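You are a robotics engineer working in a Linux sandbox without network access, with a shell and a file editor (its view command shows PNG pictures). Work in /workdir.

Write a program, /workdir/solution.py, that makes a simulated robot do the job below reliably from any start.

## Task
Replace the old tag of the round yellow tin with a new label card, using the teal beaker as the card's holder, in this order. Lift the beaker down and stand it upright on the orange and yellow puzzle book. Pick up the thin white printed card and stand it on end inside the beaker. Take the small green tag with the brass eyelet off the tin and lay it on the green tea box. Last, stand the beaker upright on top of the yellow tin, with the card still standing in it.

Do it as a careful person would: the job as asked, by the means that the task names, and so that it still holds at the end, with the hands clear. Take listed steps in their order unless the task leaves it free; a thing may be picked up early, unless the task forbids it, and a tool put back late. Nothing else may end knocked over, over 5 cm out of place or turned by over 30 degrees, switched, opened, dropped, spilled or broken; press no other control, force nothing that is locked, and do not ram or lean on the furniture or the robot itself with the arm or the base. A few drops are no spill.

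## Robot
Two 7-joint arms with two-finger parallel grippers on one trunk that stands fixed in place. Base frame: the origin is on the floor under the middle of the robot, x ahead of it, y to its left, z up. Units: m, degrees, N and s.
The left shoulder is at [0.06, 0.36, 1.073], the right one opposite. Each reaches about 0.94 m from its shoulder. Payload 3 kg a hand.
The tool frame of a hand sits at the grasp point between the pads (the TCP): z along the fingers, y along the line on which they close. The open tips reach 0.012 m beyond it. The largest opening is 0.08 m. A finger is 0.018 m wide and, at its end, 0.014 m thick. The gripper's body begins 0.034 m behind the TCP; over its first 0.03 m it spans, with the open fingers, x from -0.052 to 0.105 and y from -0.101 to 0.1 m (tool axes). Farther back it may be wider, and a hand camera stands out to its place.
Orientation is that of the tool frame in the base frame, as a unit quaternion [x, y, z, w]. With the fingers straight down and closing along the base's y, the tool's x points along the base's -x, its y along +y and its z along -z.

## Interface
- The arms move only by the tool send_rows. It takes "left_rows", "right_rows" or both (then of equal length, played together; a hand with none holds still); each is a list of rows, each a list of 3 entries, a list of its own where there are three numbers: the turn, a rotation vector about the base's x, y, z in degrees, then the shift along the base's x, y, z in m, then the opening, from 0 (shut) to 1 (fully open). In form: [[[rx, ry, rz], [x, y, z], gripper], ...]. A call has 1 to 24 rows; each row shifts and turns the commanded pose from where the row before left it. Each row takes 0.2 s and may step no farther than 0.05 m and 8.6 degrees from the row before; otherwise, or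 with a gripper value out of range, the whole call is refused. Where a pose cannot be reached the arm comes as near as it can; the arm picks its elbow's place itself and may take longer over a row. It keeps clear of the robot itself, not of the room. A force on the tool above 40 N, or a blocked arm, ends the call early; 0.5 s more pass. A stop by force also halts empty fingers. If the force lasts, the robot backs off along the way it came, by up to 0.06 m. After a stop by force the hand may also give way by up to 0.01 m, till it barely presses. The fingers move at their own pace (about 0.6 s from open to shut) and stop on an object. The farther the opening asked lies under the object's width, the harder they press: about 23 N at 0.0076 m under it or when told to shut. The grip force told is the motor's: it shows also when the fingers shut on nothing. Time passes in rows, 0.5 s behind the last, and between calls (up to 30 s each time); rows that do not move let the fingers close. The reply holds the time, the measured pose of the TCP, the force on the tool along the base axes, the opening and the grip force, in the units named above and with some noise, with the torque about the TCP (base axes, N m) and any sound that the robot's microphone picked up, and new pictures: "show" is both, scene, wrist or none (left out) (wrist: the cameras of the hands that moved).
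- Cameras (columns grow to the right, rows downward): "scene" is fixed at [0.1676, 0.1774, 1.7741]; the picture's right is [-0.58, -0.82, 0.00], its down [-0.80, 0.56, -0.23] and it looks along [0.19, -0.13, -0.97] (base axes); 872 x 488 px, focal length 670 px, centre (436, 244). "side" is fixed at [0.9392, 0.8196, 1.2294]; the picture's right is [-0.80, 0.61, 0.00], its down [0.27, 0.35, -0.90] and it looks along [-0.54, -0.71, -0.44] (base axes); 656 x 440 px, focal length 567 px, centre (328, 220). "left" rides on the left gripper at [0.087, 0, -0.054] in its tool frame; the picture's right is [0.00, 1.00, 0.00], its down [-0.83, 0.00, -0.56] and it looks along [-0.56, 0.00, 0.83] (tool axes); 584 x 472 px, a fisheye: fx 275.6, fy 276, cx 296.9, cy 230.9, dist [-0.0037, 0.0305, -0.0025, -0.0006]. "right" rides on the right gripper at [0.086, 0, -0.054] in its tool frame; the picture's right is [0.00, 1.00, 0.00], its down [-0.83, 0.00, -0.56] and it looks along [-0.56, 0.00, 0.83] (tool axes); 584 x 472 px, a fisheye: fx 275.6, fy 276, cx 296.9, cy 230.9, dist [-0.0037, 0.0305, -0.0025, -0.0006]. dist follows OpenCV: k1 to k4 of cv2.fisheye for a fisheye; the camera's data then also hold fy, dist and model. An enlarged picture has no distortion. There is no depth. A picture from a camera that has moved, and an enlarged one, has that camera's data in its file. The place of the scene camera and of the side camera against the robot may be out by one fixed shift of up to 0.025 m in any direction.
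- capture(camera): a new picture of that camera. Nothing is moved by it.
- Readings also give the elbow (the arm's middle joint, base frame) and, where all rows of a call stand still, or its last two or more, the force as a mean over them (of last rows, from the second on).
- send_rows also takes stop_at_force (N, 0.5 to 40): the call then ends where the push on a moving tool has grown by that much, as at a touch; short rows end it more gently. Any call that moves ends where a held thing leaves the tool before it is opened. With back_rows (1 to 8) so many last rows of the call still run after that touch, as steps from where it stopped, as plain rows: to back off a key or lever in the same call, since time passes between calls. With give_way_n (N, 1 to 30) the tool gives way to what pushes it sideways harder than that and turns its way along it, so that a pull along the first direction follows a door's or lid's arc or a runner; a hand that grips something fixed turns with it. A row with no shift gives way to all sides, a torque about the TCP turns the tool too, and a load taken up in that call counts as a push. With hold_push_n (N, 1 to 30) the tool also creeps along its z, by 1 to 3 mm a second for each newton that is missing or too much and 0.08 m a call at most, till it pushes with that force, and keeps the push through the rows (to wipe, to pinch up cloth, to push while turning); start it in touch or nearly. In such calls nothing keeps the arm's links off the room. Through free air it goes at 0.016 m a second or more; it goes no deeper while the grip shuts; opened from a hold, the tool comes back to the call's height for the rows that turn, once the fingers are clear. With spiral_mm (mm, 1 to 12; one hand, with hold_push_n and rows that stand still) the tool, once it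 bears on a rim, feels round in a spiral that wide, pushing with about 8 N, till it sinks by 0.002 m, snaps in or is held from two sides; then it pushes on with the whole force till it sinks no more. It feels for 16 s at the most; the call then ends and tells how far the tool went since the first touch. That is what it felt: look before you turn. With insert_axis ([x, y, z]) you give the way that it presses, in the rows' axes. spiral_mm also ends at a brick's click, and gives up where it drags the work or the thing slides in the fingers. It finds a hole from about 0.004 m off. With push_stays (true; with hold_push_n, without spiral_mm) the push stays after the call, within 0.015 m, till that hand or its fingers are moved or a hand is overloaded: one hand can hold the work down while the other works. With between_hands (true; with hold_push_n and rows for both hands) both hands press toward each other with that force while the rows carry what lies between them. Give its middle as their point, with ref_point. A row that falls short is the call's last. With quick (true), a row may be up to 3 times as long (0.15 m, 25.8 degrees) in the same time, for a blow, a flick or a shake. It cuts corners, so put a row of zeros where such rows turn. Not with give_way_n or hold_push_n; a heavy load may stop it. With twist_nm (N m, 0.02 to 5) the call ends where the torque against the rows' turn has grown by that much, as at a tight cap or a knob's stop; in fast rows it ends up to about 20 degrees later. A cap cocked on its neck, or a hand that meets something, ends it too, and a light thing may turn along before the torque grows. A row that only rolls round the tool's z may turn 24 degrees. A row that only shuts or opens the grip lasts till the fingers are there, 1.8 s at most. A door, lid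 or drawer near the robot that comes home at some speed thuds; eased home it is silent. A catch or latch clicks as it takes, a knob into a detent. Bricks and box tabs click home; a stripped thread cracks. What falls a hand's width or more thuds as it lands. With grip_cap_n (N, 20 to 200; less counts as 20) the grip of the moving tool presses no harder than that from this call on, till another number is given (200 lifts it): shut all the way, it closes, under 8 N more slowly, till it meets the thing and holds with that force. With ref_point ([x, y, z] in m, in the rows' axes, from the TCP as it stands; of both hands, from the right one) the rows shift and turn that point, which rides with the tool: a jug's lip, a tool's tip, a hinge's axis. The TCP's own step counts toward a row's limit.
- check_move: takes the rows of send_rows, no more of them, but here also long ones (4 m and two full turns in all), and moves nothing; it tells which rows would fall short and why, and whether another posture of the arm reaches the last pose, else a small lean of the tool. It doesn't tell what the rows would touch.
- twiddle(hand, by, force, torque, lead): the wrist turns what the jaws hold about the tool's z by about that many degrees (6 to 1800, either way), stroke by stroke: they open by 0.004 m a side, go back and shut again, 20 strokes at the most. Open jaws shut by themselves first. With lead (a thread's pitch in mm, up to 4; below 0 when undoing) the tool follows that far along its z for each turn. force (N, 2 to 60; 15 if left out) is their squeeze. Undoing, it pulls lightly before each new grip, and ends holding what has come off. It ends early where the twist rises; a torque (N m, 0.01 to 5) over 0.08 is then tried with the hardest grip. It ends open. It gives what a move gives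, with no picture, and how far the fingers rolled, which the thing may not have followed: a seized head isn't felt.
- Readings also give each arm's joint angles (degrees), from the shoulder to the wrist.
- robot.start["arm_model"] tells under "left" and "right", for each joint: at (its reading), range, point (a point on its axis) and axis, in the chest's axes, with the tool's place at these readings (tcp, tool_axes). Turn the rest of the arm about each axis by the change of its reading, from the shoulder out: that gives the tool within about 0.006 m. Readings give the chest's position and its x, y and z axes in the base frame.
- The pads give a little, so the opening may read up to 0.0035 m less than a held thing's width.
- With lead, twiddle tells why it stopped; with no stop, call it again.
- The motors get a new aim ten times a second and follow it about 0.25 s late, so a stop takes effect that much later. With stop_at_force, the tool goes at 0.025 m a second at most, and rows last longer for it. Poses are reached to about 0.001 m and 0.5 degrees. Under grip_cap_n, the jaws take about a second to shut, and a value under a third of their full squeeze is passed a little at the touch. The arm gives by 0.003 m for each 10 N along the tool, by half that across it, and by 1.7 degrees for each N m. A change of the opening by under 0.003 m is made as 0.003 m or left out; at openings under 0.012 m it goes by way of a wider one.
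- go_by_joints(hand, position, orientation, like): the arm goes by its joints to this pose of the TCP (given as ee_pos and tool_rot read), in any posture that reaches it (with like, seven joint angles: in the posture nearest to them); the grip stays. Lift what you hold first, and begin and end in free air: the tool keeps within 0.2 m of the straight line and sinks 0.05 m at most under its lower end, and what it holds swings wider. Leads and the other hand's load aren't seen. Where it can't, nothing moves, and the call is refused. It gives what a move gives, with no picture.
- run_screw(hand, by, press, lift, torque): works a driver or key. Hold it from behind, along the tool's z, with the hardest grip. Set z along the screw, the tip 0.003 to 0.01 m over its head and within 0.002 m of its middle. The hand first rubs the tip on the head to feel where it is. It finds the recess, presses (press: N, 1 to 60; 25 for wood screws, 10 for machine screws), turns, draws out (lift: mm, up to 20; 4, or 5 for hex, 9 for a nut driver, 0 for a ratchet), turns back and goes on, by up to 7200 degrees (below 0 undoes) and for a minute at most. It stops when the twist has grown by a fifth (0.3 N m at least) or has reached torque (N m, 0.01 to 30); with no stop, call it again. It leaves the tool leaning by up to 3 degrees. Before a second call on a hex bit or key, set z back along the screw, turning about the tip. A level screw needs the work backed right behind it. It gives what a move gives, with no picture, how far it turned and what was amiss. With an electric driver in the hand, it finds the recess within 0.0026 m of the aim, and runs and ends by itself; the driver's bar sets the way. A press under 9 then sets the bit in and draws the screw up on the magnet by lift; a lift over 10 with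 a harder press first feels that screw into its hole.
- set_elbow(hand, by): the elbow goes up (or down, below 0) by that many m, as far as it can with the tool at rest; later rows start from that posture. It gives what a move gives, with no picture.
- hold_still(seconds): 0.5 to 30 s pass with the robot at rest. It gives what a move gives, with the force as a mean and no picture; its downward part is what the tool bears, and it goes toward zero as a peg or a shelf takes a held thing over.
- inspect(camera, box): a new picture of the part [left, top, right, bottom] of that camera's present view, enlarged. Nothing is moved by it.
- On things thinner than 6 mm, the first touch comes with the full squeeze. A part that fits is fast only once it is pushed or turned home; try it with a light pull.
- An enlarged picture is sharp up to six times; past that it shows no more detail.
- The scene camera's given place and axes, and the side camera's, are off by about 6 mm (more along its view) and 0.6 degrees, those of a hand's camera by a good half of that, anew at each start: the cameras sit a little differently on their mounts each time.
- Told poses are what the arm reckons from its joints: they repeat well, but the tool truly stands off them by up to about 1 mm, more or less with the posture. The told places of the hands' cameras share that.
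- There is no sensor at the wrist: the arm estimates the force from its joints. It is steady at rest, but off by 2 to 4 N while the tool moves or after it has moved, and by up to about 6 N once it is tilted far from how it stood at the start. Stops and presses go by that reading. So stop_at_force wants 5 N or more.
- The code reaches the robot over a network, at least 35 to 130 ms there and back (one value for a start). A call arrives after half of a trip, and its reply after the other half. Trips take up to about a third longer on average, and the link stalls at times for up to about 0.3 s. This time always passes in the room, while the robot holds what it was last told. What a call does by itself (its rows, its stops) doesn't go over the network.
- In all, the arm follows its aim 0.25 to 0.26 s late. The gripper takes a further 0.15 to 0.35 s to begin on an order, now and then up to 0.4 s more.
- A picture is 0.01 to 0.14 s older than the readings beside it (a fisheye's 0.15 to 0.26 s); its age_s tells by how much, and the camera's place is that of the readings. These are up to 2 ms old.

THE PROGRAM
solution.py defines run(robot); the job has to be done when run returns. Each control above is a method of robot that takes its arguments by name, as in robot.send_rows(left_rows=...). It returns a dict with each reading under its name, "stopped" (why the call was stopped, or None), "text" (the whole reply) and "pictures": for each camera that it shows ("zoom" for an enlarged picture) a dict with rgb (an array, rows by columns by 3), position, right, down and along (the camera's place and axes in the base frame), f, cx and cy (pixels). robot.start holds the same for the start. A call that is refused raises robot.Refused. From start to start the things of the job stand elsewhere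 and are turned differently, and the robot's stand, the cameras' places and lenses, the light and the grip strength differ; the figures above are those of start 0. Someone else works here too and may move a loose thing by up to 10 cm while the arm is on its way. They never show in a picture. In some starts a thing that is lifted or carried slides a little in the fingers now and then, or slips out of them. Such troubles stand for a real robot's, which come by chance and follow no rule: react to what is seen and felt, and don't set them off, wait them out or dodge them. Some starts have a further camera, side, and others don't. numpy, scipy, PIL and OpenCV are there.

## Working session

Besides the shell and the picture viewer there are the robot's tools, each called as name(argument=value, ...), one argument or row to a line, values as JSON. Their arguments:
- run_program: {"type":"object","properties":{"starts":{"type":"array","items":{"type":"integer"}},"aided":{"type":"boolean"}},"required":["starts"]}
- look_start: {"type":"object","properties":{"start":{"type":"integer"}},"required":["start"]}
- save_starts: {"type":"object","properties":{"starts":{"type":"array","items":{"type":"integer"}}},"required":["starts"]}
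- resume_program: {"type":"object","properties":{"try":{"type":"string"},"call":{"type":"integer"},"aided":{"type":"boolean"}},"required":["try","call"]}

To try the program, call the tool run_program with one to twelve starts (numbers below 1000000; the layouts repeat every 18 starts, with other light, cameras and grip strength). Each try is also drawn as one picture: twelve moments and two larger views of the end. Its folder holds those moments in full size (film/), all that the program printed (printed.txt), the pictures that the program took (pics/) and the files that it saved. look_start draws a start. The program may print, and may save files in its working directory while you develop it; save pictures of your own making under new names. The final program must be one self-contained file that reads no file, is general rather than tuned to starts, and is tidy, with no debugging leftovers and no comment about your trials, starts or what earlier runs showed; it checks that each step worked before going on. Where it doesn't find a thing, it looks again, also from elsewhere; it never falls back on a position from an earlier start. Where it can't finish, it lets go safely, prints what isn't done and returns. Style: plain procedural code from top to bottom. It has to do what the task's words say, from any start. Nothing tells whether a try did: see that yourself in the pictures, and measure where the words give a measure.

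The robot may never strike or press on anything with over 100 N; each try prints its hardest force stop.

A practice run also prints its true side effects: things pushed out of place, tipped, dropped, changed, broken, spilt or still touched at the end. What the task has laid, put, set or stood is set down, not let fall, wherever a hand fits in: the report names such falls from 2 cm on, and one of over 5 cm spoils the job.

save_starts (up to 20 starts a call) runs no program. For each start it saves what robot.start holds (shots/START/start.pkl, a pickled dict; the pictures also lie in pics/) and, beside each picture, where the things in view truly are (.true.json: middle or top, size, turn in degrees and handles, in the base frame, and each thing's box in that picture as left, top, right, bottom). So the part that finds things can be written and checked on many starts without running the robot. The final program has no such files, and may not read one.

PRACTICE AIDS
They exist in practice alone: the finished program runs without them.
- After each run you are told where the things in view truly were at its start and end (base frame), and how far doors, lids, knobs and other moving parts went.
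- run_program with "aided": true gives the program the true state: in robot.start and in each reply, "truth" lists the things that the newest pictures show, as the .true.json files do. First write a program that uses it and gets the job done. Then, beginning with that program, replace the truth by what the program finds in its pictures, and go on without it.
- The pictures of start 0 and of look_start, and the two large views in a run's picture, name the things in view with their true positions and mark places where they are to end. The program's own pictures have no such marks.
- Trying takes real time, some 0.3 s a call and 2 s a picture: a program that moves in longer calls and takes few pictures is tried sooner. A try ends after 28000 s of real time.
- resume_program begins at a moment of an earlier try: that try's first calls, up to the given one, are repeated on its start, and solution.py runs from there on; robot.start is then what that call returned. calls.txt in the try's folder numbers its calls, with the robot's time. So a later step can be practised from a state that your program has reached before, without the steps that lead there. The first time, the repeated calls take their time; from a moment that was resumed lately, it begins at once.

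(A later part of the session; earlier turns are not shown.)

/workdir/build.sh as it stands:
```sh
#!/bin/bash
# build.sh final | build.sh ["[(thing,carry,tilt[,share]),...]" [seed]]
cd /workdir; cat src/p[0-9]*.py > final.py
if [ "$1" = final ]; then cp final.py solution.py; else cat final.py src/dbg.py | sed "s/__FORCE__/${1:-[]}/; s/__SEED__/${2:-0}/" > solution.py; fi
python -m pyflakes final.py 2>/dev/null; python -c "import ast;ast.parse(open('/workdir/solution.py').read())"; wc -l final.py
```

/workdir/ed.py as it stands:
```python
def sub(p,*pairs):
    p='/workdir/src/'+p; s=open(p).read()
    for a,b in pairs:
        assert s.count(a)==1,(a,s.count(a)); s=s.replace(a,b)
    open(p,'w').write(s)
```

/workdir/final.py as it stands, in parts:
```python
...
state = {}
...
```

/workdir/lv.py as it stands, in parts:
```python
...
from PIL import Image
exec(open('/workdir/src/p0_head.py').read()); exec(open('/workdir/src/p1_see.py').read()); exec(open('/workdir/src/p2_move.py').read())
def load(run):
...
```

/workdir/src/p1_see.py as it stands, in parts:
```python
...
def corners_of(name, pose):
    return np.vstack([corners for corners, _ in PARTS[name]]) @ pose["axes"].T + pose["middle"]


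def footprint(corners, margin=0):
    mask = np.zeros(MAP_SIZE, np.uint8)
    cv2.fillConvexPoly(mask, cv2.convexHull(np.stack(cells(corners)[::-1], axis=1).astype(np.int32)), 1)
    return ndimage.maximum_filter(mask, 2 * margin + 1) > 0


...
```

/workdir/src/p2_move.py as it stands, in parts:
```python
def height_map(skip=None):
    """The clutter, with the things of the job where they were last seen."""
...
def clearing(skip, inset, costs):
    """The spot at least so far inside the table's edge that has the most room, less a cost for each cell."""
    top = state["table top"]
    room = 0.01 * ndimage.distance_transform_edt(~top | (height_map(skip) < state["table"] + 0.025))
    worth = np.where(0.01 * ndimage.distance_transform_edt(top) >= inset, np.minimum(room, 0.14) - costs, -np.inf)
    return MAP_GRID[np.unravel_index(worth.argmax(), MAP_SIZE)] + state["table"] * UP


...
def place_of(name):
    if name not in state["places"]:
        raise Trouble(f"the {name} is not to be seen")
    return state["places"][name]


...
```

```bash
cd /workdir; cat src/p0_head.py; cat src/dbg.py; cat sm.sh cs.sh
```

```text
"""Re-label the yellow tin: beaker onto the book, card into the beaker, old tag
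onto the tea box, beaker with the card onto the tin.

Everything is found with the two hand cameras, by fitting the known outline of
each thing to the edges of its colour. Lengths are in m, angles in degrees.
"""
from contextlib import suppress
from itertools import product

import cv2
import numpy as np
from scipy import ndimage, optimize
from scipy.spatial.transform import Rotation

STEPS = {
    "book": "stand the beaker on the puzzle book",
    "card": "stand the card in the beaker",
    "tag": "lay the tag on the tea box",
    "tin": "stand the beaker on the tin",
}
ROUNDS = 10  # how often the table is surveyed at the most
FOOTING = {"book": 0.04, "tin": 0.012}  # how far off their middles the beaker may stand
# To set a thing down: how far it may have slid in the fingers, how far beyond its place to feel for it, and by what steps.
LANDING = {"beaker": (0.026, 0.01, 0.002), "card": (0.004, 0.0, 0.001), "tag": (0.011, 0.0, 0.0008)}

UP = np.array([0.0, 0.0, 1.0])
DOWN = np.diag([-1.0, 1.0, -1.0])
HANDS = ("left", "right")
SHOULDER = {"left": np.array([0.06, 0.36, 1.073]), "right": np.array([0.06, -0.36, 1.073])}
PARK = {"left": np.array([0.35, 0.5, 1.15]), "right": np.array([0.25, -0.62, 1.15])}
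EASY_POSTURE = {"left": [-20, -45, 0, 146, 0, 79, -20], "right": [-50, -45, 0, 146, 0, 79, -50]}
SURVEY = [
    {"left": (np.array([0.35, 0.5, 1.2]), 0), "right": (np.array([0.35, -0.05, 1.2]), 0)},
    {"left": (np.array([0.65, 0.45, 1.2]), -15), "right": (np.array([0.62, -0.05, 1.2]), -15)},
    {"left": (np.array([0.35, 0.15, 1.2]), 0), "right": (np.array([0.3, -0.45, 1.2]), 0)},
]
WORKSPACE = np.array([[0.2, -0.7, 0.5], [1.0, 0.75, 0.95]])
MAP_CORNER, MAP_SIZE = np.array([0.0, -0.9]), (115, 180)
MAP_GRID = np.dstack([*np.indices(MAP_SIZE) * 0.01, np.zeros(MAP_SIZE)]) + [*MAP_CORNER, 0]
ROBOT_DECK = (0.18, 0.75)  # how far ahead and how high the robot's own stand reaches

state = {}


class Trouble(Exception):
    """A step did not go as planned; the scene has to be looked at afresh."""


# ---------------------------------------------------------------- geometry

def unit(vector):
    return vector / np.linalg.norm(vector, axis=-1, keepdims=True)


def turn(axis, angle):
    return Rotation.from_euler(axis, angle, degrees=True).as_matrix()


def heading(vector):
    return np.degrees(np.arctan2(vector[1], vector[0]))


def direction(angle):
    return turn("z", angle)[:, 0]


def pointing(yaw, tilt=0.0):
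    """Tool axes with the fingers down, then leaning by tilt toward the heading yaw."""
    return turn("z", yaw) @ turn("y", -tilt) @ DOWN


def righting(vector):
    """The least turn that makes a unit vector vertical."""
    return Rotation.align_vectors([UP], [vector])[0].as_matrix()


def wrap(angle, period=360):
    return (angle + period / 2) % period - period / 2


def lean(vector):
    """Angle between a unit vector and the vertical."""
    return np.degrees(np.arccos(np.clip(vector[2], -1, 1)))


def apart(a, b):
    """Horizontal distance."""
    return np.linalg.norm((a - b)[..., :2], axis=-1)


def block(length, width, height, x=0.0, z=0.0):
    return np.array([[x + i * length / 2, j * width / 2, z + k * height / 2]
                     for i in (-1, 1) for j in (-1, 1) for k in (-1, 1)])


def lathe(*profile):
    angles = np.linspace(0, 2 * np.pi, 48, endpoint=False)
    return np.array([[r * np.cos(a), r * np.sin(a), z] for r, z in profile for a in angles])


EYELET = lathe((0.0107, 0.0015), (0.0068, 0.0127))

# Each thing is a list of convex parts round its middle, each with its colour.
PARTS = {
    "beaker": [(lathe((0.0288, -0.0495), (0.0348, 0.05)), "green")],
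    "tin": [(lathe((0.0335, -0.025), (0.035, -0.023), (0.035, 0.023), (0.0335, 0.025)), "yellow")],
    "tea box": [(block(0.1, 0.065, 0.075), "green")],
    "tea box top": [(block(0.1, 0.065, 0.001, z=0.037), "deep green")],
    "book": [(block(0.13, 0.138, 0.002, 0.034, 0.003), "yellow"), (block(0.068, 0.138, 0.002, -0.065, 0.003), "orange")],
    "card": [(block(0.085, 0.055, 0.0008), "white")],
    "tag": [(EYELET, "brass"), (block(0.0592, 0.0493, 0.002), "green")],
    "eyelet": [(EYELET, "brass")],
}
ON_TABLE = {"book": 0.0045, "tin": 0.025, "tea box": 0.0375}  # how high their middles are
TAG_BASE = 0.0017  # from the middle of the tag's plate down to what it lies on
FLAT = [turn("z", yaw) for yaw in range(0, 180, 15)]
LYING = [turn("z", yaw) @ turn("y", 86.5) for yaw in range(0, 360, 20)]
TURNS = {
    "beaker": [np.eye(3)] + LYING,
    "tin": [np.eye(3)],
    "tea box": FLAT,
    "tea box top": FLAT,
    "book": FLAT + [turn("z", 180) @ flat for flat in FLAT],
    "card": FLAT,
    "tag": FLAT,
    "eyelet": [np.eye(3)],
}



# ======== development only
import pickle as _pickle, time as _time, traceback as _tb, builtins as _b
_LOG=open('log.txt','w'); _VIEWS=[]; _T={}
_TN={'picnic beaker':'beaker','code card':'card','tarp tab with an open eyelet':'tag','mint tin':'tin','tea box':'tea box','puzzle book':'book'}
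def _log(*a):
    _LOG.write(f"[{state.get('readings',{}).get('time_s',0):6.1f}] "+' '.join(str(x) for x in a)+'\n'); _LOG.flush()
def print(*a):
    _log('PRINT',*a); _b.print(*a)
def _f(x):
    if isinstance(x,dict) and 'middle' in x: return f"{np.round(x['middle'],4)} "+(f"yaw {heading(x['axes'][:,0]):.1f} lean {lean(x['axes'][:,2]):.1f}" if 'axes' in x else f"yaw {x.get('yaw')}")+f" s {x.get('score',0):.2f}"
    if isinstance(x,dict) and 'cost' in x: return f"plan {x['hand']} cost {x['cost']:.2f} {x.get('grip','')} {x.get('swing','')} "+(f"z {np.round(x['axes'][:,2],2)} y {np.round(x['axes'][:,1],2)}" if 'axes' in x else '')
    if isinstance(x,np.ndarray) and x.shape==(3,3): return f"z{np.round(x[:,2],2)}y{np.round(x[:,1],2)}"
    if isinstance(x,np.ndarray) and x.size<=3: return str(np.round(x,4))
    if isinstance(x,(str,int,float,bool,type(None),np.bool_)): return str(x)
    return '.'
def _err(n,p):
    n={'eyelet':'tag','tea box top':'tea box'}.get(n,n)
    if n not in _T: return ''
    return f" TRUE err {np.round((p['middle']-np.array(_T[n]['centre'])+[0,0,.0053*(n=='tag')])*1000,1)}"
def _wrap(name):
    fn=globals()[name]
    def w(*a,**k):
        t=_time.time(); r=fn(*a,**k); extra=''
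        if name in('move','travel','park'):
            h=a[0]; R=state['readings']; extra=f"at {np.round(hand_pose(h)[0],4)} q {np.round(R[h+'_joint angles']).astype(int).tolist()} F {R[h+'_wrist_force']} o {R[h+'_opening']}"
        if name=='locate': extra=_f(state['places'][a[0]])+_err(a[0],state['places'][a[0]])
        if name=='search' and r: extra=_err(a[0],r)
        if name=='survey': extra=f"table {state['table']:.4f} "+' | '.join(n+' '+_f(p) for n,p in state['places'].items()); _VIEWS.append({'survey':{k:state[k] for k in('places','clutter','table','table top','cameras')}})
        _log(name,*[_f(x) for x in a],k or '','->',_f(r),extra,f"{_time.time()-t:.1f}s")
        return r
    globals()[name]=w
for _n in 'move travel park set_grip locate search survey first_reachable card_in_fingers card_top_edge set_down table_edge clearing take_hold let_go'.split(): _wrap(_n)
_raw=raw_view
def raw_view(reply,hand):
    v=_raw(reply,hand); _VIEWS.append({**v,'t':reply['time_s'],'truth':dict(_T)}); _log('VIEW',len(_VIEWS)-1,hand); return v
class _Robot:
    def __init__(s,r): s.r=r; s.start=r.start; s.Refused=r.Refused; s.n=0
    def __getattr__(s,k):
        def call(**kw):
            try: rep=getattr(s.r,k)(**kw)
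            except s.Refused as e: _log('REFUSED',k,str(e)[:300]); raise
            s.n+=1
            for t in rep.get('truth') or []:
                if t['name'] in _TN: _T[_TN[t['name']]]=t
            if rep.get('stopped'): _log('STOP call',s.n,rep['stopped'][:110].replace('the force on the tool changed by as much as was asked; the commanded pose now','touch'))
            for l in rep['text'].split('\n'):
                if 'heard' in l: _log('SOUND',l)
            if k=='check_move' and 'every row' not in rep['text']: _log('check',rep['text'][:170].replace('\n',' '))
            return rep
        return call
_run=run
def run(robot):
    try: _run(_Robot(robot))
    except Exception: _log(_tb.format_exc()); _b.print('CRASH',_tb.format_exc()[-300:])
    finally: _pickle.dump(_VIEWS,open('views.pkl','wb'))
# forced drops: FORCE is a list of (thing, number of its long carry, tilt); one entry is picked per start
_FORCE=__FORCE__
_carries={}; _plan={}
_travel=travel
def travel(hand,position,axes):
    if not _plan and _FORCE:
        rng=np.random.default_rng(int(state['robot'].start['pictures']['left']['rgb'].sum())+__SEED__)
        _plan.update(what=_FORCE[rng.integers(len(_FORCE))],share=rng.uniform(0.1,0.9),way=rng.uniform(0,360))
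    if _plan and holds(hand) and apart(hand_pose(hand)[0],position)>0.15:
        name=state['held']['name']; _carries[name]=_carries.get(name,0)+1
        if (name,_carries[name])==_plan['what'][:2]:
            share=_plan['what'][3] if len(_plan['what'])>3 else _plan['share']
            _,spots,turns=min((route(hand,position,axes,b) for b in np.linspace(-0.24,0.24,13)),key=lambda w:w[0])
            k=int(share*len(spots)/2)*2
            move(hand,spots[0]); play({hand:rows_through(hand,list(zip(spots[2:k+1:2],turns[2:k+1:2])) or [(spots[0],turns[0])],0.04)})
            if _plan['what'][2]:
              move(hand,spots[k]+0.04*UP)
              with suppress(Trouble): move(hand,spots[k]+0.04*UP,Rotation.from_rotvec(_plan['what'][2]*direction(_plan['way']),degrees=True).as_matrix()@turns[k])
            step=(spots[min(k+2,len(spots)-1)]-spots[k])*[1,1,0]
            o=min(1,(state['held']['width']+0.01)/0.08)
            state['readings'].update(state['robot'].send_rows(**{hand+'_rows':[[[0,0,0],step.tolist(),o]]*2+[[[0,0,0],[0,0,0],o]]*4}))
            _log('FORCED drop',_plan,'at',np.round(hand_pose(hand)[0],3)); state['grip'][hand]=o
            state['held']=None; raise Trouble('forced slip')
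    return _travel(hand,position,axes)
#!/bin/bash
# short summary of runs: sm.sh 010
for d in $(ls -d /workdir/runs/$1_start* | sort -V); do echo "== $(basename $d)"; grep -E "PRINT|40 N|left the tool|SOUND|Traceback|Error|FORCED|REFUSED" $d/log.txt | cut -c1-170; done
#!/bin/bash
# cs.sh NNN [pattern] [lines]: what happened after the forced drop
for d in $(ls -d /workdir/runs/$1_start* | sort -V); do echo "== $(basename $d)"; awk '/FORCED/{f=1} f' $d/log.txt | grep -E "${2:-PRINT|locate card|40 N|SOUND|table_edge|card_in|card_top|take_hold|let_go}" | sed 's/first_reachable . //; s/stopped in row/row/; s/(the readings.*//; s/ lean 0.0//; s/ [0-9.]*s$//; s/TRUE //' | cut -c1-130 | head -${3:-30}; done
```

```bash
cd /workdir; python - <<'E'
from ed import sub
sub('p2_move.py',("""    top = state["table top"]
    room = 0.01 * ndimage.distance_transform_edt(~top | (height_map(skip) < state["table"] + 0.025))
""","""    top = state["table top"]
    bare = (height_map(skip) < state["table"] + 0.025) & ~footprint(corners_of("book", place_of("book")))
    room = 0.01 * ndimage.distance_transform_edt(~top | bare)
"""))
E
grep -n "def footprint" -A12 src/p1_see.py; ./build.sh "[('card',1,0,0.85)]" 7
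```

```text
311:def footprint(corners, margin=0):
312-    mask = np.zeros(MAP_SIZE, np.uint8)
313-    cv2.fillConvexPoly(mask, cv2.convexHull(np.stack(cells(corners)[::-1], axis=1).astype(np.int32)), 1)
314-    return ndimage.maximum_filter(mask, 2 * margin + 1) > 0
315-
316-
317-def silhouette(view, corners):
318-    mask = np.zeros(view["rgb"].shape[:2], np.uint8)
319-    return cv2.fillConvexPoly(mask, cv2.convexHull(project(view, corners).astype(np.int32)), 1) > 0
320-
321-
322-def ground(view, book):
323-    """Where the picture shows the bare table, or the book that lies flat on it."""
1388 final.py
```

run_program(
  starts=[10,6],
  aided=true,
)

```text
start 10: the program ran to its end; ended at 908 s after 402 calls; force stops 6, the hardest at 40 N; side effects: none; picture: runs/031_start10/film.png
truly, at the start (base frame, m): picnic beaker middle [0.48, 0.345, 0.755], turned -90.0 degrees; puzzle book middle [0.373, -0.324, 0.634], turned -82.0 degrees; code card middle [0.53, 0.125, 0.76], turned -90.0 degrees; tarp tab with an open eyelet middle [0.745, 0.151, 0.687], turned -90.0 degrees; tea box middle [0.48, 0.345, 0.667], turned -90.0 degrees; mint tin middle [0.745, 0.151, 0.655], turned -90.0 degrees; candles box middle [0.53, 0.125, 0.695], turned -90.0 degrees; card box middle [0.294, 0.043, 0.662], turned -115.0 degrees; snack packet middle [0.456, -0.155, 0.64], turned -65.0 degrees
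truly, at the end (base frame, m): picnic beaker middle [0.745, 0.15, 0.73], turned -135.0 degrees; puzzle book middle [0.372, -0.323, 0.634], turned -82.0 degrees; code card middle [0.745, 0.149, 0.735], turned -88.0 degrees; tarp tab with an open eyelet middle [0.482, 0.344, 0.712], turned -90.0 degrees; tea box middle [0.481, 0.345, 0.667], turned -90.0 degrees; mint tin middle [0.745, 0.151, 0.655], turned -90.0 degrees
truly, parts that move: fan rotor turns from 0 (shut) to 360 (open) degrees: 0 at the start, 0 to 0 on the way, 0 at the end; fan speed key slides from 0 (shut) to 3 (open) mm: -0 at the start, -0 to -0 on the way, -0 at the end; speaker key slides from 0 (shut) to 3 (open) mm: -0 at the start, -0 to -0 on the way, -0 at the end
Trouble: forced slip
Trouble: the card is not to be seen in the beaker
Trouble: the beaker had to be put in the open first
Trouble: stopped in row 1 (left hand): the force on the tool passed its limit at 40 N (the readings are from after the stop); the commanded pose is now the measured one

start 6: the program ran to its end; ended at 875 s after 392 calls; force stops 7, the hardest at 40 N; side effects: none; picture: runs/031_start6/film.png
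truly, at the start (base frame, m): picnic beaker middle [0.48, 0.395, 0.755], turned -90.0 degrees; puzzle book middle [0.373, -0.274, 0.634], turned -82.0 degrees; code card middle [0.53, 0.175, 0.76], turned -90.0 degrees; tarp tab with an open eyelet middle [0.745, 0.201, 0.687], turned -90.0 degrees; tea box middle [0.48, 0.395, 0.667], turned -90.0 degrees; mint tin middle [0.745, 0.201, 0.655], turned -90.0 degrees; fan rotor middle [0.821, -0.269, 0.996], turned to 0.0 degrees (shut 0.0, open 360.0); speaker key middle [0.762, -0.015, 0.716], slid to -0.0 (shut 0.0, open 0.003); cordless fan middle [0.822, -0.263, 0.867], turned -98.0 degrees; candles box middle [0.53, 0.175, 0.695], turned -90.0 degrees; portable speaker middle [0.762, -0.015, 0.672], turned -98.0 degrees
truly, at the end (base frame, m): picnic beaker middle [0.747, 0.201, 0.73], turned -78.0 degrees; puzzle book middle [0.355, -0.252, 0.634], turned -90.0 degrees; code card middle [0.747, 0.199, 0.735], turned 84.0 degrees; tarp tab with an open eyelet middle [0.482, 0.394, 0.712], turned -90.0 degrees; tea box middle [0.48, 0.395, 0.667], turned -90.0 degrees; mint tin middle [0.745, 0.201, 0.655], turned -90.0 degrees
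truly, parts that move: fan rotor turns from 0 (shut) to 360 (open) degrees: 0 at the start, 0 to 0 on the way, 0 at the end; speaker key slides from 0 (shut) to 3 (open) mm: -0 at the start, -0 to -0 on the way, -0 at the end; fan speed key slides from 0 (shut) to 3 (open) mm: -0 at the start, -0 to -0 on the way, -0 at the end
Trouble: forced slip
Trouble: the card is not to be seen in the beaker
Trouble: the beaker had to be put in the open first
```

```bash
cd /workdir; ./sm.sh 031; grep -n -B8 -A4 "40 N" runs/031_start10/log.txt | cut -c1-200 | tail -60
```

```text
== 031_start6
[ 126.1] SOUND heard: thud
[ 127.9] FORCED drop {'what': ('card', 1, 0, 0.85), 'share': 0.7720902040209296, 'way': 279.22318911119163} at [ 0.362 -0.246  0.824]
[ 127.9] PRINT Trouble: forced slip
[ 176.3] PRINT Trouble: the card is not to be seen in the beaker
[ 245.7] PRINT Trouble: the beaker had to be put in the open first
[ 319.5] STOP call 129 stopped in row 24 (right hand): the force on the tool passed its limit at 40 N (the readings are from after th
[ 340.2] STOP call 138 stopped in row 14 (right hand): the force on the tool passed its limit at 40 N (the readings are from after th
[ 380.6] STOP call 156 stopped in row 18 (right hand): the force on the tool passed its limit at 40 N (the readings are from after th
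[ 384.8] STOP call 157 stopped in row 8 (right hand): the force on the tool passed its limit at 40 N (the readings are from after the
[ 404.7] STOP call 166 stopped in row 8 (right hand): the force on the tool passed its limit at 40 N (the readings are from after the
[ 587.0] STOP call 241 stopped in row 24 (left hand): the force on the tool passed its limit at 40 N (the readings are from after the
[ 625.4] STOP call 258 stopped in row 10 (left hand): the force on the tool passed its limit at 40 N (the readings are from after the
== 031_start10
[ 129.1] SOUND heard: thud
[ 130.9] FORCED drop {'what': ('card', 1, 0, 0.85), 'share': 0.6921945894106274, 'way': 117.07183257630803} at [ 0.364 -0.297  0.822]
[ 130.9] PRINT Trouble: forced slip
[ 181.6] PRINT Trouble: the card is not to be seen in the beaker
[ 251.9] PRINT Trouble: the beaker had to be put in the open first
[ 350.0] STOP call 139 stopped in row 13 (right hand): the force on the tool passed its limit at 40 N (the readings are from after th
[ 371.2] STOP call 149 stopped in row 16 (right hand): the force on the tool passed its limit at 40 N (the readings are from after th
[ 398.4] STOP call 159 stopped in row 6 (right hand): the force on the tool passed its limit at 40 N (the readings are from after the
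[ 419.9] STOP call 169 stopped in row 18 (right hand): the force on the tool passed its limit at 40 N (the readings are from after th
[ 544.1] STOP call 226 stopped in row 13 (left hand): the force on the tool passed its limit at 40 N (the readings are from after the
[ 568.6] STOP call 238 stopped in row 1 (left hand): the force on the tool passed its limit at 40 N (the readings are from after the 
[ 569.3] PRINT Trouble: stopped in row 1 (left hand): the force on the tool passed its limit at 40 N (the readings are from after the stop); the commanded pose is now the
245-[ 376.0] park left  -> None at [0.35   0.4997 1.1496] q [-21, -44, -3, 146, -2, 78, -23] F [0.7, -0.3, -0.6] o 0.08 0.0s
246-[ 379.4] travel right [ 0.3494 -0.0407  0.7798] z[ 0.  0. -1.]y[-0.74  0.67  0.  ]  -> None at [ 0.3493 -0.0412  0.7797] q [-59, -47, 118, 142, 76, 42, -50] F [-1.0, 1.6, 0.9] o 0.0 7.5s
247-[ 380.6] VIEW 41 right
--
250-       [-6.98773239e-06,  1.92062693e-05,  1.00000000e+00]]), 'middle': array([ 0.32924524, -0.06290291,  0.62977267]), 'score': np.float32(1.0)}} -> [ 0.3224 -0.07    0.6295] yaw 101.9 lean 0.0 s
251-[ 380.6] locate card .  -> True [ 0.3224 -0.07    0.6295] yaw 101.9 lean 0.0 s 1.00 TRUE err [-0.6 -1.  -0.5] 0.1s
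252-[ 380.6] first_reachable . card  -> plan right cost 2.68     5.8s
253-[ 384.2] set_grip right 0  -> 0.0  2.1s
254-[ 388.6] move right [ 0.3087 -0.0729  0.6745] z[ 0.  0. -1.]y[-0.67 -0.74  0.  ]  -> False at [ 0.3083 -0.0734  0.6751] q [-67, -55, 136, 140, 99, 35, -154] F [-1.4, 1.2, 1.6] o 0.0 2.2s
255-[ 388.6] travel right [ 0.3087 -0.0729  0.6745] z[ 0.  0. -1.]y[-0.67 -0.74  0.  ]  -> None at [ 0.3083 -0.0734  0.6751] q [-67, -55, 136, 140, 99, 35, -154] F [-1.4, 1.2, 1.6] o 0.0 10.4s
256-[ 388.6] STOP call 157 stopped in row 19 (right hand): touch 
257-[ 393.0] move right [ 0.3087 -0.0729  0.6315] z[ 0.  0. -1.]y[-0.67 -0.74  0.  ] {'step': 0.002, 'feel': 6} -> True at [ 0.3083 -0.0737  0.6428] q [-70, -60, 140, 136, 104, 35, -157] F [0.3, 1.8, 
258:[ 398.4] STOP call 159 stopped in row 6 (right hand): the force on the tool passed its limit at 40 N (the readings are from after the
259-[ 401.1] move right [ 0.3691 -0.014   0.6926]  -> False at [ 0.3688 -0.0135  0.6927] q [-70, -60, 131, 129, 87, 41, -144] F [0.0, 2.4, 0.9] o 0.0 2.9s
260-[ 401.1] park left  -> None at [0.35   0.4997 1.1497] q [-21, -44, -4, 146, -2, 78, -23] F [0.5, -0.1, -0.7] o 0.08 0.0s
261-[ 401.9] move right [ 0.3688 -0.0135  0.7024]  -> False at [ 0.3688 -0.0138  0.702 ] q [-69, -59, 129, 130, 86, 41, -144] F [-0.7, 0.9, -0.1] o 0.0 1.5s
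262-[ 405.4] travel right [0.4036 0.0117 0.7795] z[ 0.  0. -1.]y[-0.73  0.68  0.  ]  -> None at [0.4038 0.0126 0.7801] q [-64, -58, 116, 128, 76, 52, -47] F [-0.4, 1.8, 0.9] o 0.0 9.7s
--
266-       [-2.01874775e-05,  1.45125082e-05,  1.00000000e+00]]), 'middle': array([ 0.38319758, -0.01034514,  0.62952158]), 'score': np.float32(1.0)}} -> [ 0.3707 -0.0257  0.6294] yaw 97.8 lean 0.0 s 
267-[ 406.6] locate card .  -> True [ 0.3707 -0.0257  0.6294] yaw 97.8 lean 0.0 s 1.00 TRUE err [-0.3 -0.7 -0.6] 0.1s
268-[ 406.6] first_reachable . card  -> plan right cost 3.57     5.7s
269-[ 410.2] set_grip right 0  -> 0.0  2.0s
270-[ 415.4] move right [ 0.3569 -0.0276  0.6744] z[ 0.  0. -1.]y[-0.22 -0.97  0.  ]  -> False at [ 0.3567 -0.0276  0.6741] q [-71, -60, 134, 130, 90, 39, -176] F [1.0, 0.9, 0.9] o 0.0 1.5s
271-[ 415.4] travel right [ 0.3569 -0.0276  0.6744] z[ 0.  0. -1.]y[-0.22 -0.97  0.  ]  -> None at [ 0.3567 -0.0276  0.6741] q [-71, -60, 134, 130, 90, 39, -176] F [1.0, 0.9, 0.9] o 0.0 11.8s
272-[ 415.4] STOP call 168 stopped in row 19 (right hand): touch 
273-[ 419.9] move right [ 0.3569 -0.0276  0.6314] z[ 0.  0. -1.]y[-0.22 -0.97  0.  ] {'step': 0.002, 'feel': 6} -> True at [ 0.3568 -0.0276  0.6427] q [-73, -65, 136, 127, 94, 39, -178] F [0.6, 1.8, 0
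274:[ 419.9] STOP call 169 stopped in row 18 (right hand): the force on the tool passed its limit at 40 N (the readings are from after th
275-[ 424.9] move right [0.3863 0.0008 0.6927]  -> False at [0.3859 0.0012 0.6929] q [-72, -62, 130, 125, 85, 43, -172] F [-0.3, 1.1, 0.9] o 0.0 2.9s
276-[ 430.8] park right  -> None at [ 0.2495 -0.6202  1.1502] q [-49, -44, -4, 146, -2, 78, -52] F [-0.8, -0.1, 0.8] o 0.0 13.8s
277-[ 436.3] travel left [ 0.4209 -0.019   0.7794] z[ 0.  0. -1.]y[0.72 0.69 0.  ]  -> None at [ 0.4216 -0.0184  0.7803] q [20, 30, 23, 130, -29, 24, 21] F [-0.1, -0.2, -1.3] o 0.08 12.8s
278-[ 438.3] VIEW 43 left
--
340-       [-8.86028659e-05,  8.10847414e-06,  9.99999996e-01]]), 'middle': array([0.31686808, 0.29556466, 0.63027009]), 'score': np.float32(0.9979639)}} -> [0.3182 0.2917 0.6303] yaw 105.8 lean 0.0 s
341-[ 533.3] locate card .  -> True [0.3182 0.2917 0.6303] yaw 105.8 lean 0.0 s 1.00 TRUE err [ 0.2 -0.3  0.3] 0.1s
342-[ 533.3] first_reachable . card  -> plan left cost 0.00     6.5s
343-[ 537.1] set_grip left 0  -> 0.0  2.0s
344-[ 539.1] move left [0.3182 0.2917 0.6753] z[ 0.  0. -1.]y[0.26 0.97 0.  ]  -> False at [0.3186 0.2913 0.6757] q [36, 44, -26, 162, -39, -29, 37] F [1.0, -0.8, -1.1] o 0.0 2.4s
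345-[ 539.1] travel left [0.3182 0.2917 0.6753] z[ 0.  0. -1.]y[0.26 0.97 0.  ]  -> None at [0.3186 0.2913 0.6757] q [36, 44, -26, 162, -39, -29, 37] F [1.0, -0.8, -1.1] o 0.0 4.8s
346-[ 539.1] STOP call 225 stopped in row 18 (left hand): touch l
347-[ 544.1] move left [0.3182 0.2917 0.6323] z[ 0.  0. -1.]y[0.26 0.97 0.  ] {'step': 0.002, 'feel': 6} -> True at [0.3187 0.2921 0.6434] q [19, 47, -5, 161, -7, -29, 7] F [1.2, 0.3, -0.8] o 0.0 12.2
348:[ 544.1] STOP call 226 stopped in row 13 (left hand): the force on the tool passed its limit at 40 N (the readings are from after the
349-[ 548.2] move left [0.3185 0.3133 0.6936]  -> False at [0.3178 0.3131 0.6932] q [16, 35, -7, 168, -11, -23, 5] F [1.0, 0.5, -0.3] o 0.0 3.0s
350-[ 548.2] park right  -> None at [ 0.2505 -0.6201  1.1501] q [-49, -44, -4, 146, -3, 78, -52] F [-0.2, 0.2, 0.8] o 0.0 0.0s
351-[ 549.2] move left [0.3178 0.3131 0.7323]  -> False at [0.3181 0.3131 0.7326] q [15, 23, -8, 173, -11, -16, 4] F [1.3, -0.3, -1.9] o 0.0 2.4s
352-[ 550.2] travel left [0.3475 0.3075 0.7803] z[ 0.  0. -1.]y[0.18 0.98 0.  ]  -> None at [0.3473 0.3081 0.7803] q [9, 9, -2, 172, -12, -1, 8] F [0.5, -0.1, -0.7] o 0.0 5.1s
--
356-       [-8.55526352e-05,  5.26861526e-05,  9.99999995e-01]]), 'middle': array([0.31797603, 0.31286849, 0.63031012]), 'score': np.float32(0.99976426)}} -> [0.3183 0.3104 0.6301] yaw 105.7 lean 0.0 
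357-[ 551.4] locate card .  -> True [0.3183 0.3104 0.6301] yaw 105.7 lean 0.0 s 1.00 TRUE err [0.3 0.4 0.1] 0.1s
358-[ 551.4] first_reachable . card  -> plan left cost 0.00     6.3s
359-[ 555.2] set_grip left 0  -> 0.0  2.0s
360-[ 557.2] move left [0.3183 0.3104 0.6751] z[ 0.  0. -1.]y[0.19 0.98 0.  ]  -> False at [0.3189 0.3105 0.6748] q [16, 40, -6, 166, -9, -25, 8] F [0.9, -0.4, -1.2] o 0.0 2.4s
361-[ 557.2] travel left [0.3183 0.3104 0.6751] z[ 0.  0. -1.]y[0.19 0.98 0.  ]  -> None at [0.3189 0.3105 0.6748] q [16, 40, -6, 166, -9, -25, 8] F [0.9, -0.4, -1.2] o 0.0 4.7s
362-[ 557.2] STOP call 235 stopped in row 20 (left hand): touch l
363-[ 561.8] move left [0.3183 0.3104 0.6321] z[ 0.  0. -1.]y[0.19 0.98 0.  ] {'step': 0.002, 'feel': 6} -> True at [0.3192 0.3095 0.6434] q [16, 48, -6, 161, -8, -29, 9] F [0.3, 0.6, -1.6] o 0.0 10.5
364:[ 568.6] STOP call 238 stopped in row 1 (left hand): the force on the tool passed its limit at 40 N (the readings are from after the 
365:[ 569.3] PRINT Trouble: stopped in row 1 (left hand): the force on the tool passed its limit at 40 N (the readings are from after the stop); the commanded pose is now the measured one
366-[ 570.5] set_grip left 0.012  -> 0.012  4.1s
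367-[ 580.6] park left right  -> None at [0.35   0.5001 1.15  ] q [-22, -44, -3, 146, -2, 78, -23] F [-0.4, 1.1, -3.0] o 0.012 20.7s
368-[ 585.8] VIEW 49 left
369-[ 585.8] VIEW 50 right
```

```bash
cd /workdir; cat src/p1_see.py
```

```text
# ---------------------------------------------------------------- pictures

def project(view, points):
    local = (points - view["eye"]) @ view["axes"].T
    radius = np.hypot(local[..., 0], local[..., 1]) + 1e-9
    angle = np.arctan2(radius, local[..., 2])
    bent = angle * np.polyval([*view["dist"][::-1], 1.0], angle ** 2)
    return local[..., :2] * (bent / radius)[..., None] * view["focal"] + view["centre"]


def sample(image, pixels):
    """Values of an image at pixels of any array shape; zero outside."""
    flat = pixels.reshape(-1, 2).astype(np.float32)
    padded = np.pad(flat, ((0, -len(flat) % 256), (0, 0))).reshape(-1, 256, 2)
    values = cv2.remap(image, padded, None, cv2.INTER_LINEAR).reshape(-1, *image.shape[2:])
    return values[:len(flat)].reshape(pixels.shape[:-1] + image.shape[2:])


def ramp(value, zero, one):
    return np.clip((value - zero) / (one - zero), 0, 1)


def chroma(rgb):
    """Log ratios of red to green and of green to blue, and the log brightness."""
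    red, green, blue = np.moveaxis(np.log(cv2.GaussianBlur(rgb.astype(np.float32), (0, 0), 0.8) + 5), 2, 0)
    return red - green, green - blue, green


def colour_cast(views):
    """The camera's cast, judged by the wood of the table."""
    warm, gold, light = np.concatenate([chroma(view["rgb"]) for view in views], axis=1)
    wood = (abs(warm - 0.3) < 0.2) & (abs(gold - 0.36) < 0.24) & (light > 4.5)
    if wood.mean() < 0.03:
        return 0.0, 0.0
    return float(np.median(warm[wood])) - 0.27, float(np.median(gold[wood])) - 0.34


def bare_wood(like_wood, light):
    """Of the wood-coloured pixels, the large smooth stretches that are no darker than their surroundings."""
    blurred = [cv2.GaussianBlur(each.astype(np.float32), (0, 0), 25) for each in (light * like_wood, like_wood)]
    smooth = cv2.morphologyEx(light, cv2.MORPH_GRADIENT, np.ones((3, 3))) < 0.16
    mask = like_wood & smooth & (light > blurred[0] / (blurred[1] + 1e-4) - 0.28)
    labels = ndimage.label(ndimage.binary_opening(mask, np.ones((5, 5))))[0]
    return (labels > 0) & (np.bincount(labels.ravel())[labels] > 1200)


def develop(view):
    """Apply the camera's calibration, and rate every pixel for each colour."""
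    camera = state["cameras"][view["hand"]]
    view["axes"] = camera["turn"].T @ view["told axes"]
    view["eye"] = view["told eye"] + camera["shift"] @ view["told axes"]
    warm, gold, light = chroma(view["rgb"])
    warm, gold = warm - camera["cast"][0], gold - camera["cast"][1]
    off_wood = gold - 1.3 * warm
    rows, columns = np.indices(light.shape)
    free = (np.hypot(columns - view["centre"][0], rows - view["centre"][1]) < 305) & (rows > 4) & (rows < 315)
    colours = {
        "green": ramp(off_wood, 0.06, 0.18) * ramp(warm, 0.16, 0.06) * ramp(gold, -0.12, -0.05)
        * ramp(light, 2.9, 3.3) * ramp(light, 5.2, 5.0),
        "yellow": ramp(off_wood, 0.1, 0.28) * ramp(warm, 0.04, 0.12) * ramp(light, 4.1, 4.4),
        "brass": ramp(gold, 0.4, 0.6) * ramp(off_wood, 0.0, 0.2) * ramp(warm, -0.04, 0.08),
        "orange": ramp(off_wood, -0.14, -0.26) * ramp(light + warm, 4.7, 5.0),
        "white": ramp(np.hypot(warm, gold), 0.24, 0.14) * ramp(light, 4.7, 5.1),
        "wood": bare_wood((abs(off_wood - 0.02) < 0.13) & (warm > 0.16) & (light > 4.2) & free, light),
        "free": free,
    }
    colours["deep green"] = colours["green"] * ramp(warm, -0.03, -0.15)
    view["colours"] = {name: value.astype(np.float32) for name, value in colours.items()}
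    view["linear"] = (view["rgb"].astype(np.float32) / 255) ** 2.2
    return view


def raw_view(reply, hand):
    picture = reply["pictures"][hand]
    left, _, right = np.linalg.svd(np.array([picture[axis] for axis in ("right", "down", "along")], float))
    return {
        "hand": hand, "rgb": picture["rgb"], "told axes": left @ right, "told eye": np.array(picture["position"], float),
        "focal": np.array([picture["f"], picture["fy"]]), "centre": np.array([picture["cx"], picture["cy"]]) - 0.5,
        "dist": np.array(picture["dist"], float),
        "tcp": np.array(reply[hand + "_ee_pos"]), "tool": Rotation.from_quat(reply[hand + "_tool_rot"]).as_matrix(),
    }


# Edges of an open finger in tool axes (mm): two ends, and whether it is known which side is lighter.
FINGER_EDGES = [
    ((8.5, 49.4, 9), (8.5, 49.4, -4), True), ((6.5, 48.5, -5.5), (-7.5, 48.5, -5.5), True),
    ((8.5, 54.6, -4), (8.5, 54.6, 9), False), ((8.5, 66.3, -20.5), (8.5, 57, -6.5), False),
    ((8.5, 67, -30), (8.5, 67, -23), False), ((8.5, 54, 10.3), (8.5, 42, 10.3), False),
    ((8.5, 5, -32.6), (8.5, 38, -32.6), False),
]


def camera_shift(views):
    """How far a hand camera sits off its told place, judged by where it sees its own open fingers."""
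    view = {**views[0], "eye": views[0]["told eye"]}
    grey = np.mean([np.log(each["rgb"].mean(axis=2) + 20) for each in views], axis=0).astype(np.float32)
    first, last, signed = (np.array(column) for column in zip(*FINGER_EDGES))
    points = np.linspace(first, last, 8).reshape(-1, 3) / 1000
    ways = np.tile(last - first, (8, 1)) / 1e5
    points = (np.vstack([points, points * [1, -1, 1]]) + [0, 0.0005, 0]) @ view["tool"].T + view["tcp"]
    ways = np.vstack([ways, ways * [-1, 1, -1]]) @ view["tool"].T
    normals = unit(project(view, points + ways) - project(view, points))[:, ::-1] * [1, -1]
    best = np.zeros(3)
    for step, blur in ((0.0018, 3.0), (0.0004, 1.5), (0.0001, 1.0)):
        smooth = cv2.GaussianBlur(grey, (0, 0), blur)
        slope = np.dstack([cv2.Sobel(smooth, -1, 1, 0), cv2.Sobel(smooth, -1, 0, 1)]) * blur * 0.47
        shifts = best + np.mgrid[-8:9, -8:9, -8:9].reshape(3, -1).T * step
        pixels = project(view, points - (shifts @ view["told axes"])[:, None])
        edge = np.tanh((sample(slope, pixels) * normals).sum(axis=2))
        best = shifts[np.where(np.tile(signed, 16), 2 * edge, abs(edge)).mean(axis=1).argmax()]
    return best


# ---------------------------------------------------------------- finding things in pictures

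def outline(view, corners, count):
    """Evenly spread points on the outline of a convex body, and the way outward at each."""
    sight = corners - view["eye"]
    ahead = unit(sight.mean(axis=0))
    across = unit(np.cross(ahead, view["axes"][1] + 0.01))
    flat = np.stack([sight @ across, sight @ np.cross(ahead, across)], axis=1) / np.maximum(sight @ ahead, 0.01)[:, None]
    first = cv2.convexHull((flat * 1000).astype(np.float32), returnPoints=False).ravel()
    last = np.roll(first, -1)
    lengths = np.linalg.norm(flat[last] - flat[first], axis=1)
    marks = (np.arange(count) + 0.5) * lengths.sum() / count
    side = np.searchsorted(lengths.cumsum(), marks)
    ways = (corners[last] - corners[first])[side]
    points = corners[last[side]] - ways * ((lengths.cumsum()[side] - marks) / lengths[side])[:, None]
    outward = unit(np.cross(points - view["eye"], ways))
    return points, outward * np.sign(((points - corners.mean(axis=0)) * outward).sum())


def likeness(name, views, axes, middles, margin):
    """For each middle, 0 to 1: does the thing's colour lie just inside its outline there, and not just outside?"""
    scores = []
    for corners, colour in PARTS[name]:
        total, seen = 0.0, 0.0
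        for view in views:
            points, outward = outline(view, corners @ axes.T + middles[0], 28)
            gap = max(margin, 2.2 * np.linalg.norm(middles[0] - view["eye"]) / view["focal"][0])
            pixels = project(view, np.stack([points - gap * outward, points + gap * outward]) + (middles - middles[0])[:, None, None])
            inside, outside = np.moveaxis(sample(view["colours"][colour], pixels), 1, 0)
            free = sample(view["colours"]["free"], pixels[:, 1])
            total = total + (inside * (1 - 0.7 * outside) * free).mean(axis=1)
            seen = seen + free.mean(axis=1)
        scores.append(total / np.maximum(seen, 0.6 * len(views)))
    return np.prod(scores, axis=0) ** (1 / len(scores))


def edge_offsets(view, colour, pixels, normals, reach):
    """Along each normal: how far off the border of the colour lies (pixels), and how clear it is."""
    steps = np.arange(-reach - 4, reach + 5)
    profile = sample(view["colours"][colour], pixels[:, None] + steps[:, None] * normals[:, None])
    drop = ndimage.correlate1d(profile, np.array([1, 1, 1, 0.5, 0, -0.5, -1, -1, -1]) / 3.5)[:, 4:-4]
    best = (drop * (1 - 0.4 * (steps[4:-4] / reach) ** 2)).argmax(axis=1)
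    offsets = steps[4:-4][best].astype(float)
    for _ in range(2):
        line = sample(view["linear"], pixels[:, None] + (offsets[:, None] + np.arange(-3, 4))[..., None] * normals[:, None])
        contrast = line[:, :1] - line[:, -1:]
        share = ((line[:, 1:-1] - line[:, -1:]) * contrast).sum(axis=2) / ((contrast ** 2).sum(axis=2) + 1e-8)
        offsets += np.clip(share, 0, 1).sum(axis=1) - 2.5
    visible = np.linalg.norm(line[:, 0] ** 0.45 - line[:, -1] ** 0.45, axis=1)
    free = sample(view["colours"]["free"], pixels + (offsets[:, None] + 3) * normals)
    return offsets, ramp(drop[np.arange(len(best)), best], 0.25, 0.6) * ramp(visible, 0.03, 0.1) * free


def fit(name, views, axes, middle, keep_level=False):
    """Shift a pose, and turn it about the vertical, till the outline lies on the edges."""
    stiffness = np.diag(1 / np.array([*np.radians([0.3, 0.3, 20]), 0.02, 0.02, 1e-5 if keep_level else 0.02]) ** 2)
    change = np.zeros(6)
    for span in (0.014, 0.01, 0.007, 0.004, 0.002, 0.002):
        slopes, offsets, weights, scales = [], [], [], []
        for view in views:
            pixel_size = np.linalg.norm(middle - view["eye"]) / view["focal"][0]
            for corners, colour in PARTS[name]:
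                points, outward = outline(view, corners @ axes.T + middle, 70)
                pixels = project(view, points)
                normals = (project(view, points + 1e-4 * outward) - pixels) / 1e-4
                gain = np.linalg.norm(normals, axis=1)
                reach = int(max(3, span / pixel_size))
                offset, clear = edge_offsets(view, colour, pixels, normals / gain[:, None], reach)
                slopes.append(np.hstack([np.cross(points - middle, outward), outward]))
                offsets.append(offset / gain)
                weights.append(0.1 * clear / (pixel_size ** 2 + 0.0003 ** 2))
                scales.append(reach / gain / 3.5)
        slopes, offsets, weights, scales = (np.concatenate(each) for each in (slopes, offsets, weights, scales))
        step = np.zeros(6)
        for _ in range(6):
            trust = weights / (1 + ((offsets - slopes @ step) / scales) ** 2) ** 2
            step = np.linalg.solve(slopes.T @ (slopes * trust[:, None]) + stiffness,
                                   slopes.T @ (trust * offsets) - stiffness @ change)
        change += step
        axes, middle = Rotation.from_rotvec(step[:3]).as_matrix() @ axes, middle + step[3:]
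    return {"axes": axes, "middle": middle, "score": likeness(name, views, axes, middle[None], 0.002)[0]}


def search(name, views, box, turns=None, taken=(), last=None):
    """The best fitting pose of a thing with its middle in the box and outside the taken spheres, or None.

    A box without height fixes the thing's level. Of poses that fit about as well, one near the last known wins.
    """
    grid = np.stack(np.meshgrid(*(np.arange(low, high + 0.005, 0.01) for low, high in box.T), indexing="ij"), axis=-1)
    corners, colour = PARTS[name][0]
    total, seen = 0.0, 0.0
    for view in views:
        pixels = project(view, grid + corners[:, 2].mean() * UP)
        free = sample(view["colours"]["free"], pixels)
        total, seen = total + free * sample(view["colours"][colour], pixels), seen + free
    coloured = total > 0.55 * np.maximum(seen, 0.6 * len(views))
    spots = grid[ndimage.binary_dilation(coloured, iterations=2)]
    for middle, radius in taken:
        spots = spots[np.linalg.norm(spots - middle, axis=1) > radius]
    cells = np.unique(np.floor(spots / 0.06), axis=0, return_inverse=True)[1].ravel()
    guesses = []
    for cell in np.unique(cells):
        middles = spots[cells == cell]
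        middles = middles[np.argsort(np.linalg.norm(middles - middles.mean(axis=0), axis=1))]
        for axes in turns or TURNS[name]:
            scores = likeness(name, views, axes, middles, 0.006)
            guesses.append((scores.max(), axes, middles[scores.argmax()]))
    guesses.sort(key=lambda guess: -guess[0])
    guesses = guesses[:6] + ([(0, last["axes"], np.clip(last["middle"], *box))] if last else [])
    poses = [fit(name, views, axes, middle, box[0, 2] == box[1, 2]) for _, axes, middle in guesses]
    return max(poses, key=lambda pose: pose["score"] + 0.1 * bool(last and apart(pose["middle"], last["middle"]) < 0.02), default=None)


def camera_turns(views, landmarks):
    """How each hand camera sits askew: the turns that make all views agree on where the landmarks are."""
    sights = []
    for (number, (name, pose)), view in product(enumerate(landmarks.items()), views):
        seen = fit(name, [view], pose["axes"], pose["middle"])
        if seen["score"] > 0.6:
            sights.append((view, number, unit(seen["middle"] - view["eye"]) @ view["axes"].T))

    def misses(unknown):
        turns, middles = dict(zip(HANDS, Rotation.from_rotvec(unknown[:6].reshape(2, 3)))), unknown[6:].reshape(-1, 3)
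        return np.concatenate([unknown[:6] / 0.006] + [
            (turns[view["hand"]].apply(sight) - unit(middles[number] - view["eye"]) @ view["axes"].T) / 0.0007
            for view, number, sight in sights])

    first = np.concatenate([np.zeros(6)] + [pose["middle"] for pose in landmarks.values()])
    best = optimize.least_squares(misses, first, loss="soft_l1", x_scale=0.01).x
    return dict(zip(HANDS, Rotation.from_rotvec(best[:6].reshape(2, 3)).as_matrix()))


def contrast(view, points, outward):
    """Log colour just inside these points of an outline, less that just outside."""
    gap = 1.6 * np.linalg.norm(points - view["eye"], axis=-1, keepdims=True) / view["focal"][0]
    inside, outside = (np.log(sample(view["linear"], project(view, points + side * gap * outward)) + 0.004)
                       for side in (-1, 1))
    return inside - outside


def card_in_fingers(view, tcp, tool):
    """The pose in tool axes of a card pinched by another hand, from its three free edges."""
    sides = [[0.0275, 0, z] for z in np.linspace(-0.015, 0.04, 12)]
    points = np.vstack([sides, np.multiply(sides, [-1, 1, 1]), [[x, 0, 0.0425] for x in np.linspace(-0.025, 0.025, 16)]])
    outward = np.repeat([[1, 0, 0], [-1, 0, 0], [0, 0, 1]], [12, 12, 16], axis=0)
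    best = np.array([0.0, 0.03, 0.0])
    for steps in ((0.002, 0.002, 2.5), (0.0004, 0.0004, 0.4)):
        tries = best + np.mgrid[-10:11, -13:14, -12:13].reshape(3, -1).T * steps
        axes = turn("y", tries[:, 2:])
        middles = tries[:, :1] * [1, 0, 0] + tries[:, 1:2] * [0, 0, 1]
        seen = contrast(view, (points @ axes.transpose(0, 2, 1) + middles[:, None]) @ tool.T + tcp,
                        outward @ axes.transpose(0, 2, 1) @ tool.T)
        scores = np.tanh(np.linalg.norm(seen, axis=2) / 2).mean(axis=1) + 0.3 * np.tanh(seen.mean(axis=2)).mean(axis=1)
        best = tries[scores.argmax()]
    return {"axes": axes[scores.argmax()], "middle": middles[scores.argmax()], "score": scores.max()}


def card_top_edge(views, beaker):
    """The upper edge of a card standing in the beaker: a light line against the dark inside."""
    yaw, offset, height = np.mgrid[0:180:3, -0.018:0.0181:0.001, -0.012:0.015:0.0015].reshape(3, -1, 1)
    along = np.hstack([np.cos(np.radians(yaw)), np.sin(np.radians(yaw)), 0 * yaw])
    across = np.cross(UP, along)
    middles = beaker["middle"] + (0.05 + height) * UP + offset * across
    points = middles[:, None] + np.linspace(-0.019, 0.019, 12)[:, None] * along[:, None]
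    scores = 0.0
    for view in views:
        red = np.log(view["linear"][..., 0] + 0.004)
        aside = unit(np.cross(points - view["eye"], along[:, None])) * 0.003
        line, one, other = (sample(red, project(view, points + side * aside)) for side in (0, -1, 1))
        scores = scores + np.percentile(2 * line - np.minimum(one, other) - np.maximum(line, np.maximum(one, other)), 20, axis=1)
    best = scores.argmax()
    return {"middle": middles[best], "yaw": yaw[best, 0], "score": scores[best] / len(views)}


def table_edge(view, point, outward):
    """Where the table ends, straight outward from a point near its edge."""
    steps = np.arange(-0.03, 0.2, 0.001)
    across = np.r_[point[:2], state["table"]] + np.linspace(-0.07, 0.07, 29)[:, None] * np.cross(UP, outward)
    wood = sample(view["colours"]["wood"], project(view, across + steps[:, None, None] * outward)).mean(axis=1) > 0.2
    if not wood.any():
        raise Trouble("the table's edge is not to be seen")
    return point + (steps[wood].max() + 0.003) * outward


# ---------------------------------------------------------------- what stands on the table

def cells(points):
    """Indices of the map's cells under these points."""
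    index = np.round((points[..., :2] - MAP_CORNER) / 0.01).astype(int)
    return tuple(np.moveaxis(np.clip(index, 0, np.subtract(MAP_SIZE, 1)), -1, 0))


def corners_of(name, pose):
    return np.vstack([corners for corners, _ in PARTS[name]]) @ pose["axes"].T + pose["middle"]


def footprint(corners, margin=0):
    mask = np.zeros(MAP_SIZE, np.uint8)
    cv2.fillConvexPoly(mask, cv2.convexHull(np.stack(cells(corners)[::-1], axis=1).astype(np.int32)), 1)
    return ndimage.maximum_filter(mask, 2 * margin + 1) > 0


def silhouette(view, corners):
    mask = np.zeros(view["rgb"].shape[:2], np.uint8)
    return cv2.fillConvexPoly(mask, cv2.convexHull(project(view, corners).astype(np.int32)), 1) > 0


def ground(view, book):
    """Where the picture shows the bare table, or the book that lies flat on it."""
    colours, patch = view["colours"], np.ones((5, 5))
    mask = colours["wood"] > 0
    if book:
        cover = ndimage.binary_closing(np.maximum(colours["yellow"], colours["orange"]) > 0.5, patch)
        mask = ndimage.binary_closing(mask | cover & silhouette(view, corners_of("book", book)), patch)
    return mask * colours["free"]


def carve(views, table, book):
    """A height map, and where the table is: space is free wherever some view sees the ground through it."""
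    grid = MAP_GRID[:, :, None] + (table + 0.01 * np.arange(23))[:, None] * UP
    free = sum(sample(ground(view, book), project(view, grid)) for view in views) > 0.5
    heights = table + 0.01 * np.cumprod(~free, axis=2).sum(axis=2)
    top = footprint(cv2.boxPoints(cv2.minAreaRect(grid[free[..., 0], 0, :2].astype(np.float32))))
    heights[~ndimage.binary_erosion(top, iterations=2) & (ndimage.minimum_filter(heights, 5) <= table)] = table
    heights[~top] = table
    heights[MAP_GRID[..., 0] < ROBOT_DECK[0]] = ROBOT_DECK[1]
    return heights, top
```

```bash
cd /workdir; ls runs/031_start10; sed -n 150,172p runs/031_start10/calls.txt | cut -c1-420; ./build.sh
```

```text
calls.txt
film
film.png
log.txt
pics
printed.txt
solution.py
views.pkl
150 376.0 s send_rows
151 379.4 s send_rows
152 380.6 s send_rows
153 383.4 s check_move
154 384.2 s send_rows
155 387.8 s send_rows
156 388.6 s send_rows
157 393.0 s send_rows
158 398.4 s send_rows
159 400.1 s send_rows
160 401.1 s send_rows
161 401.9 s send_rows
162 405.4 s send_rows
163 406.6 s send_rows
164 409.4 s check_move
165 410.2 s send_rows
166 414.6 s send_rows
167 415.4 s send_rows
168 419.9 s send_rows
169 423.9 s send_rows
170 424.9 s send_rows
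171 427.6 s send_rows
172 430.8 s go_by_joints
1388 final.py
```

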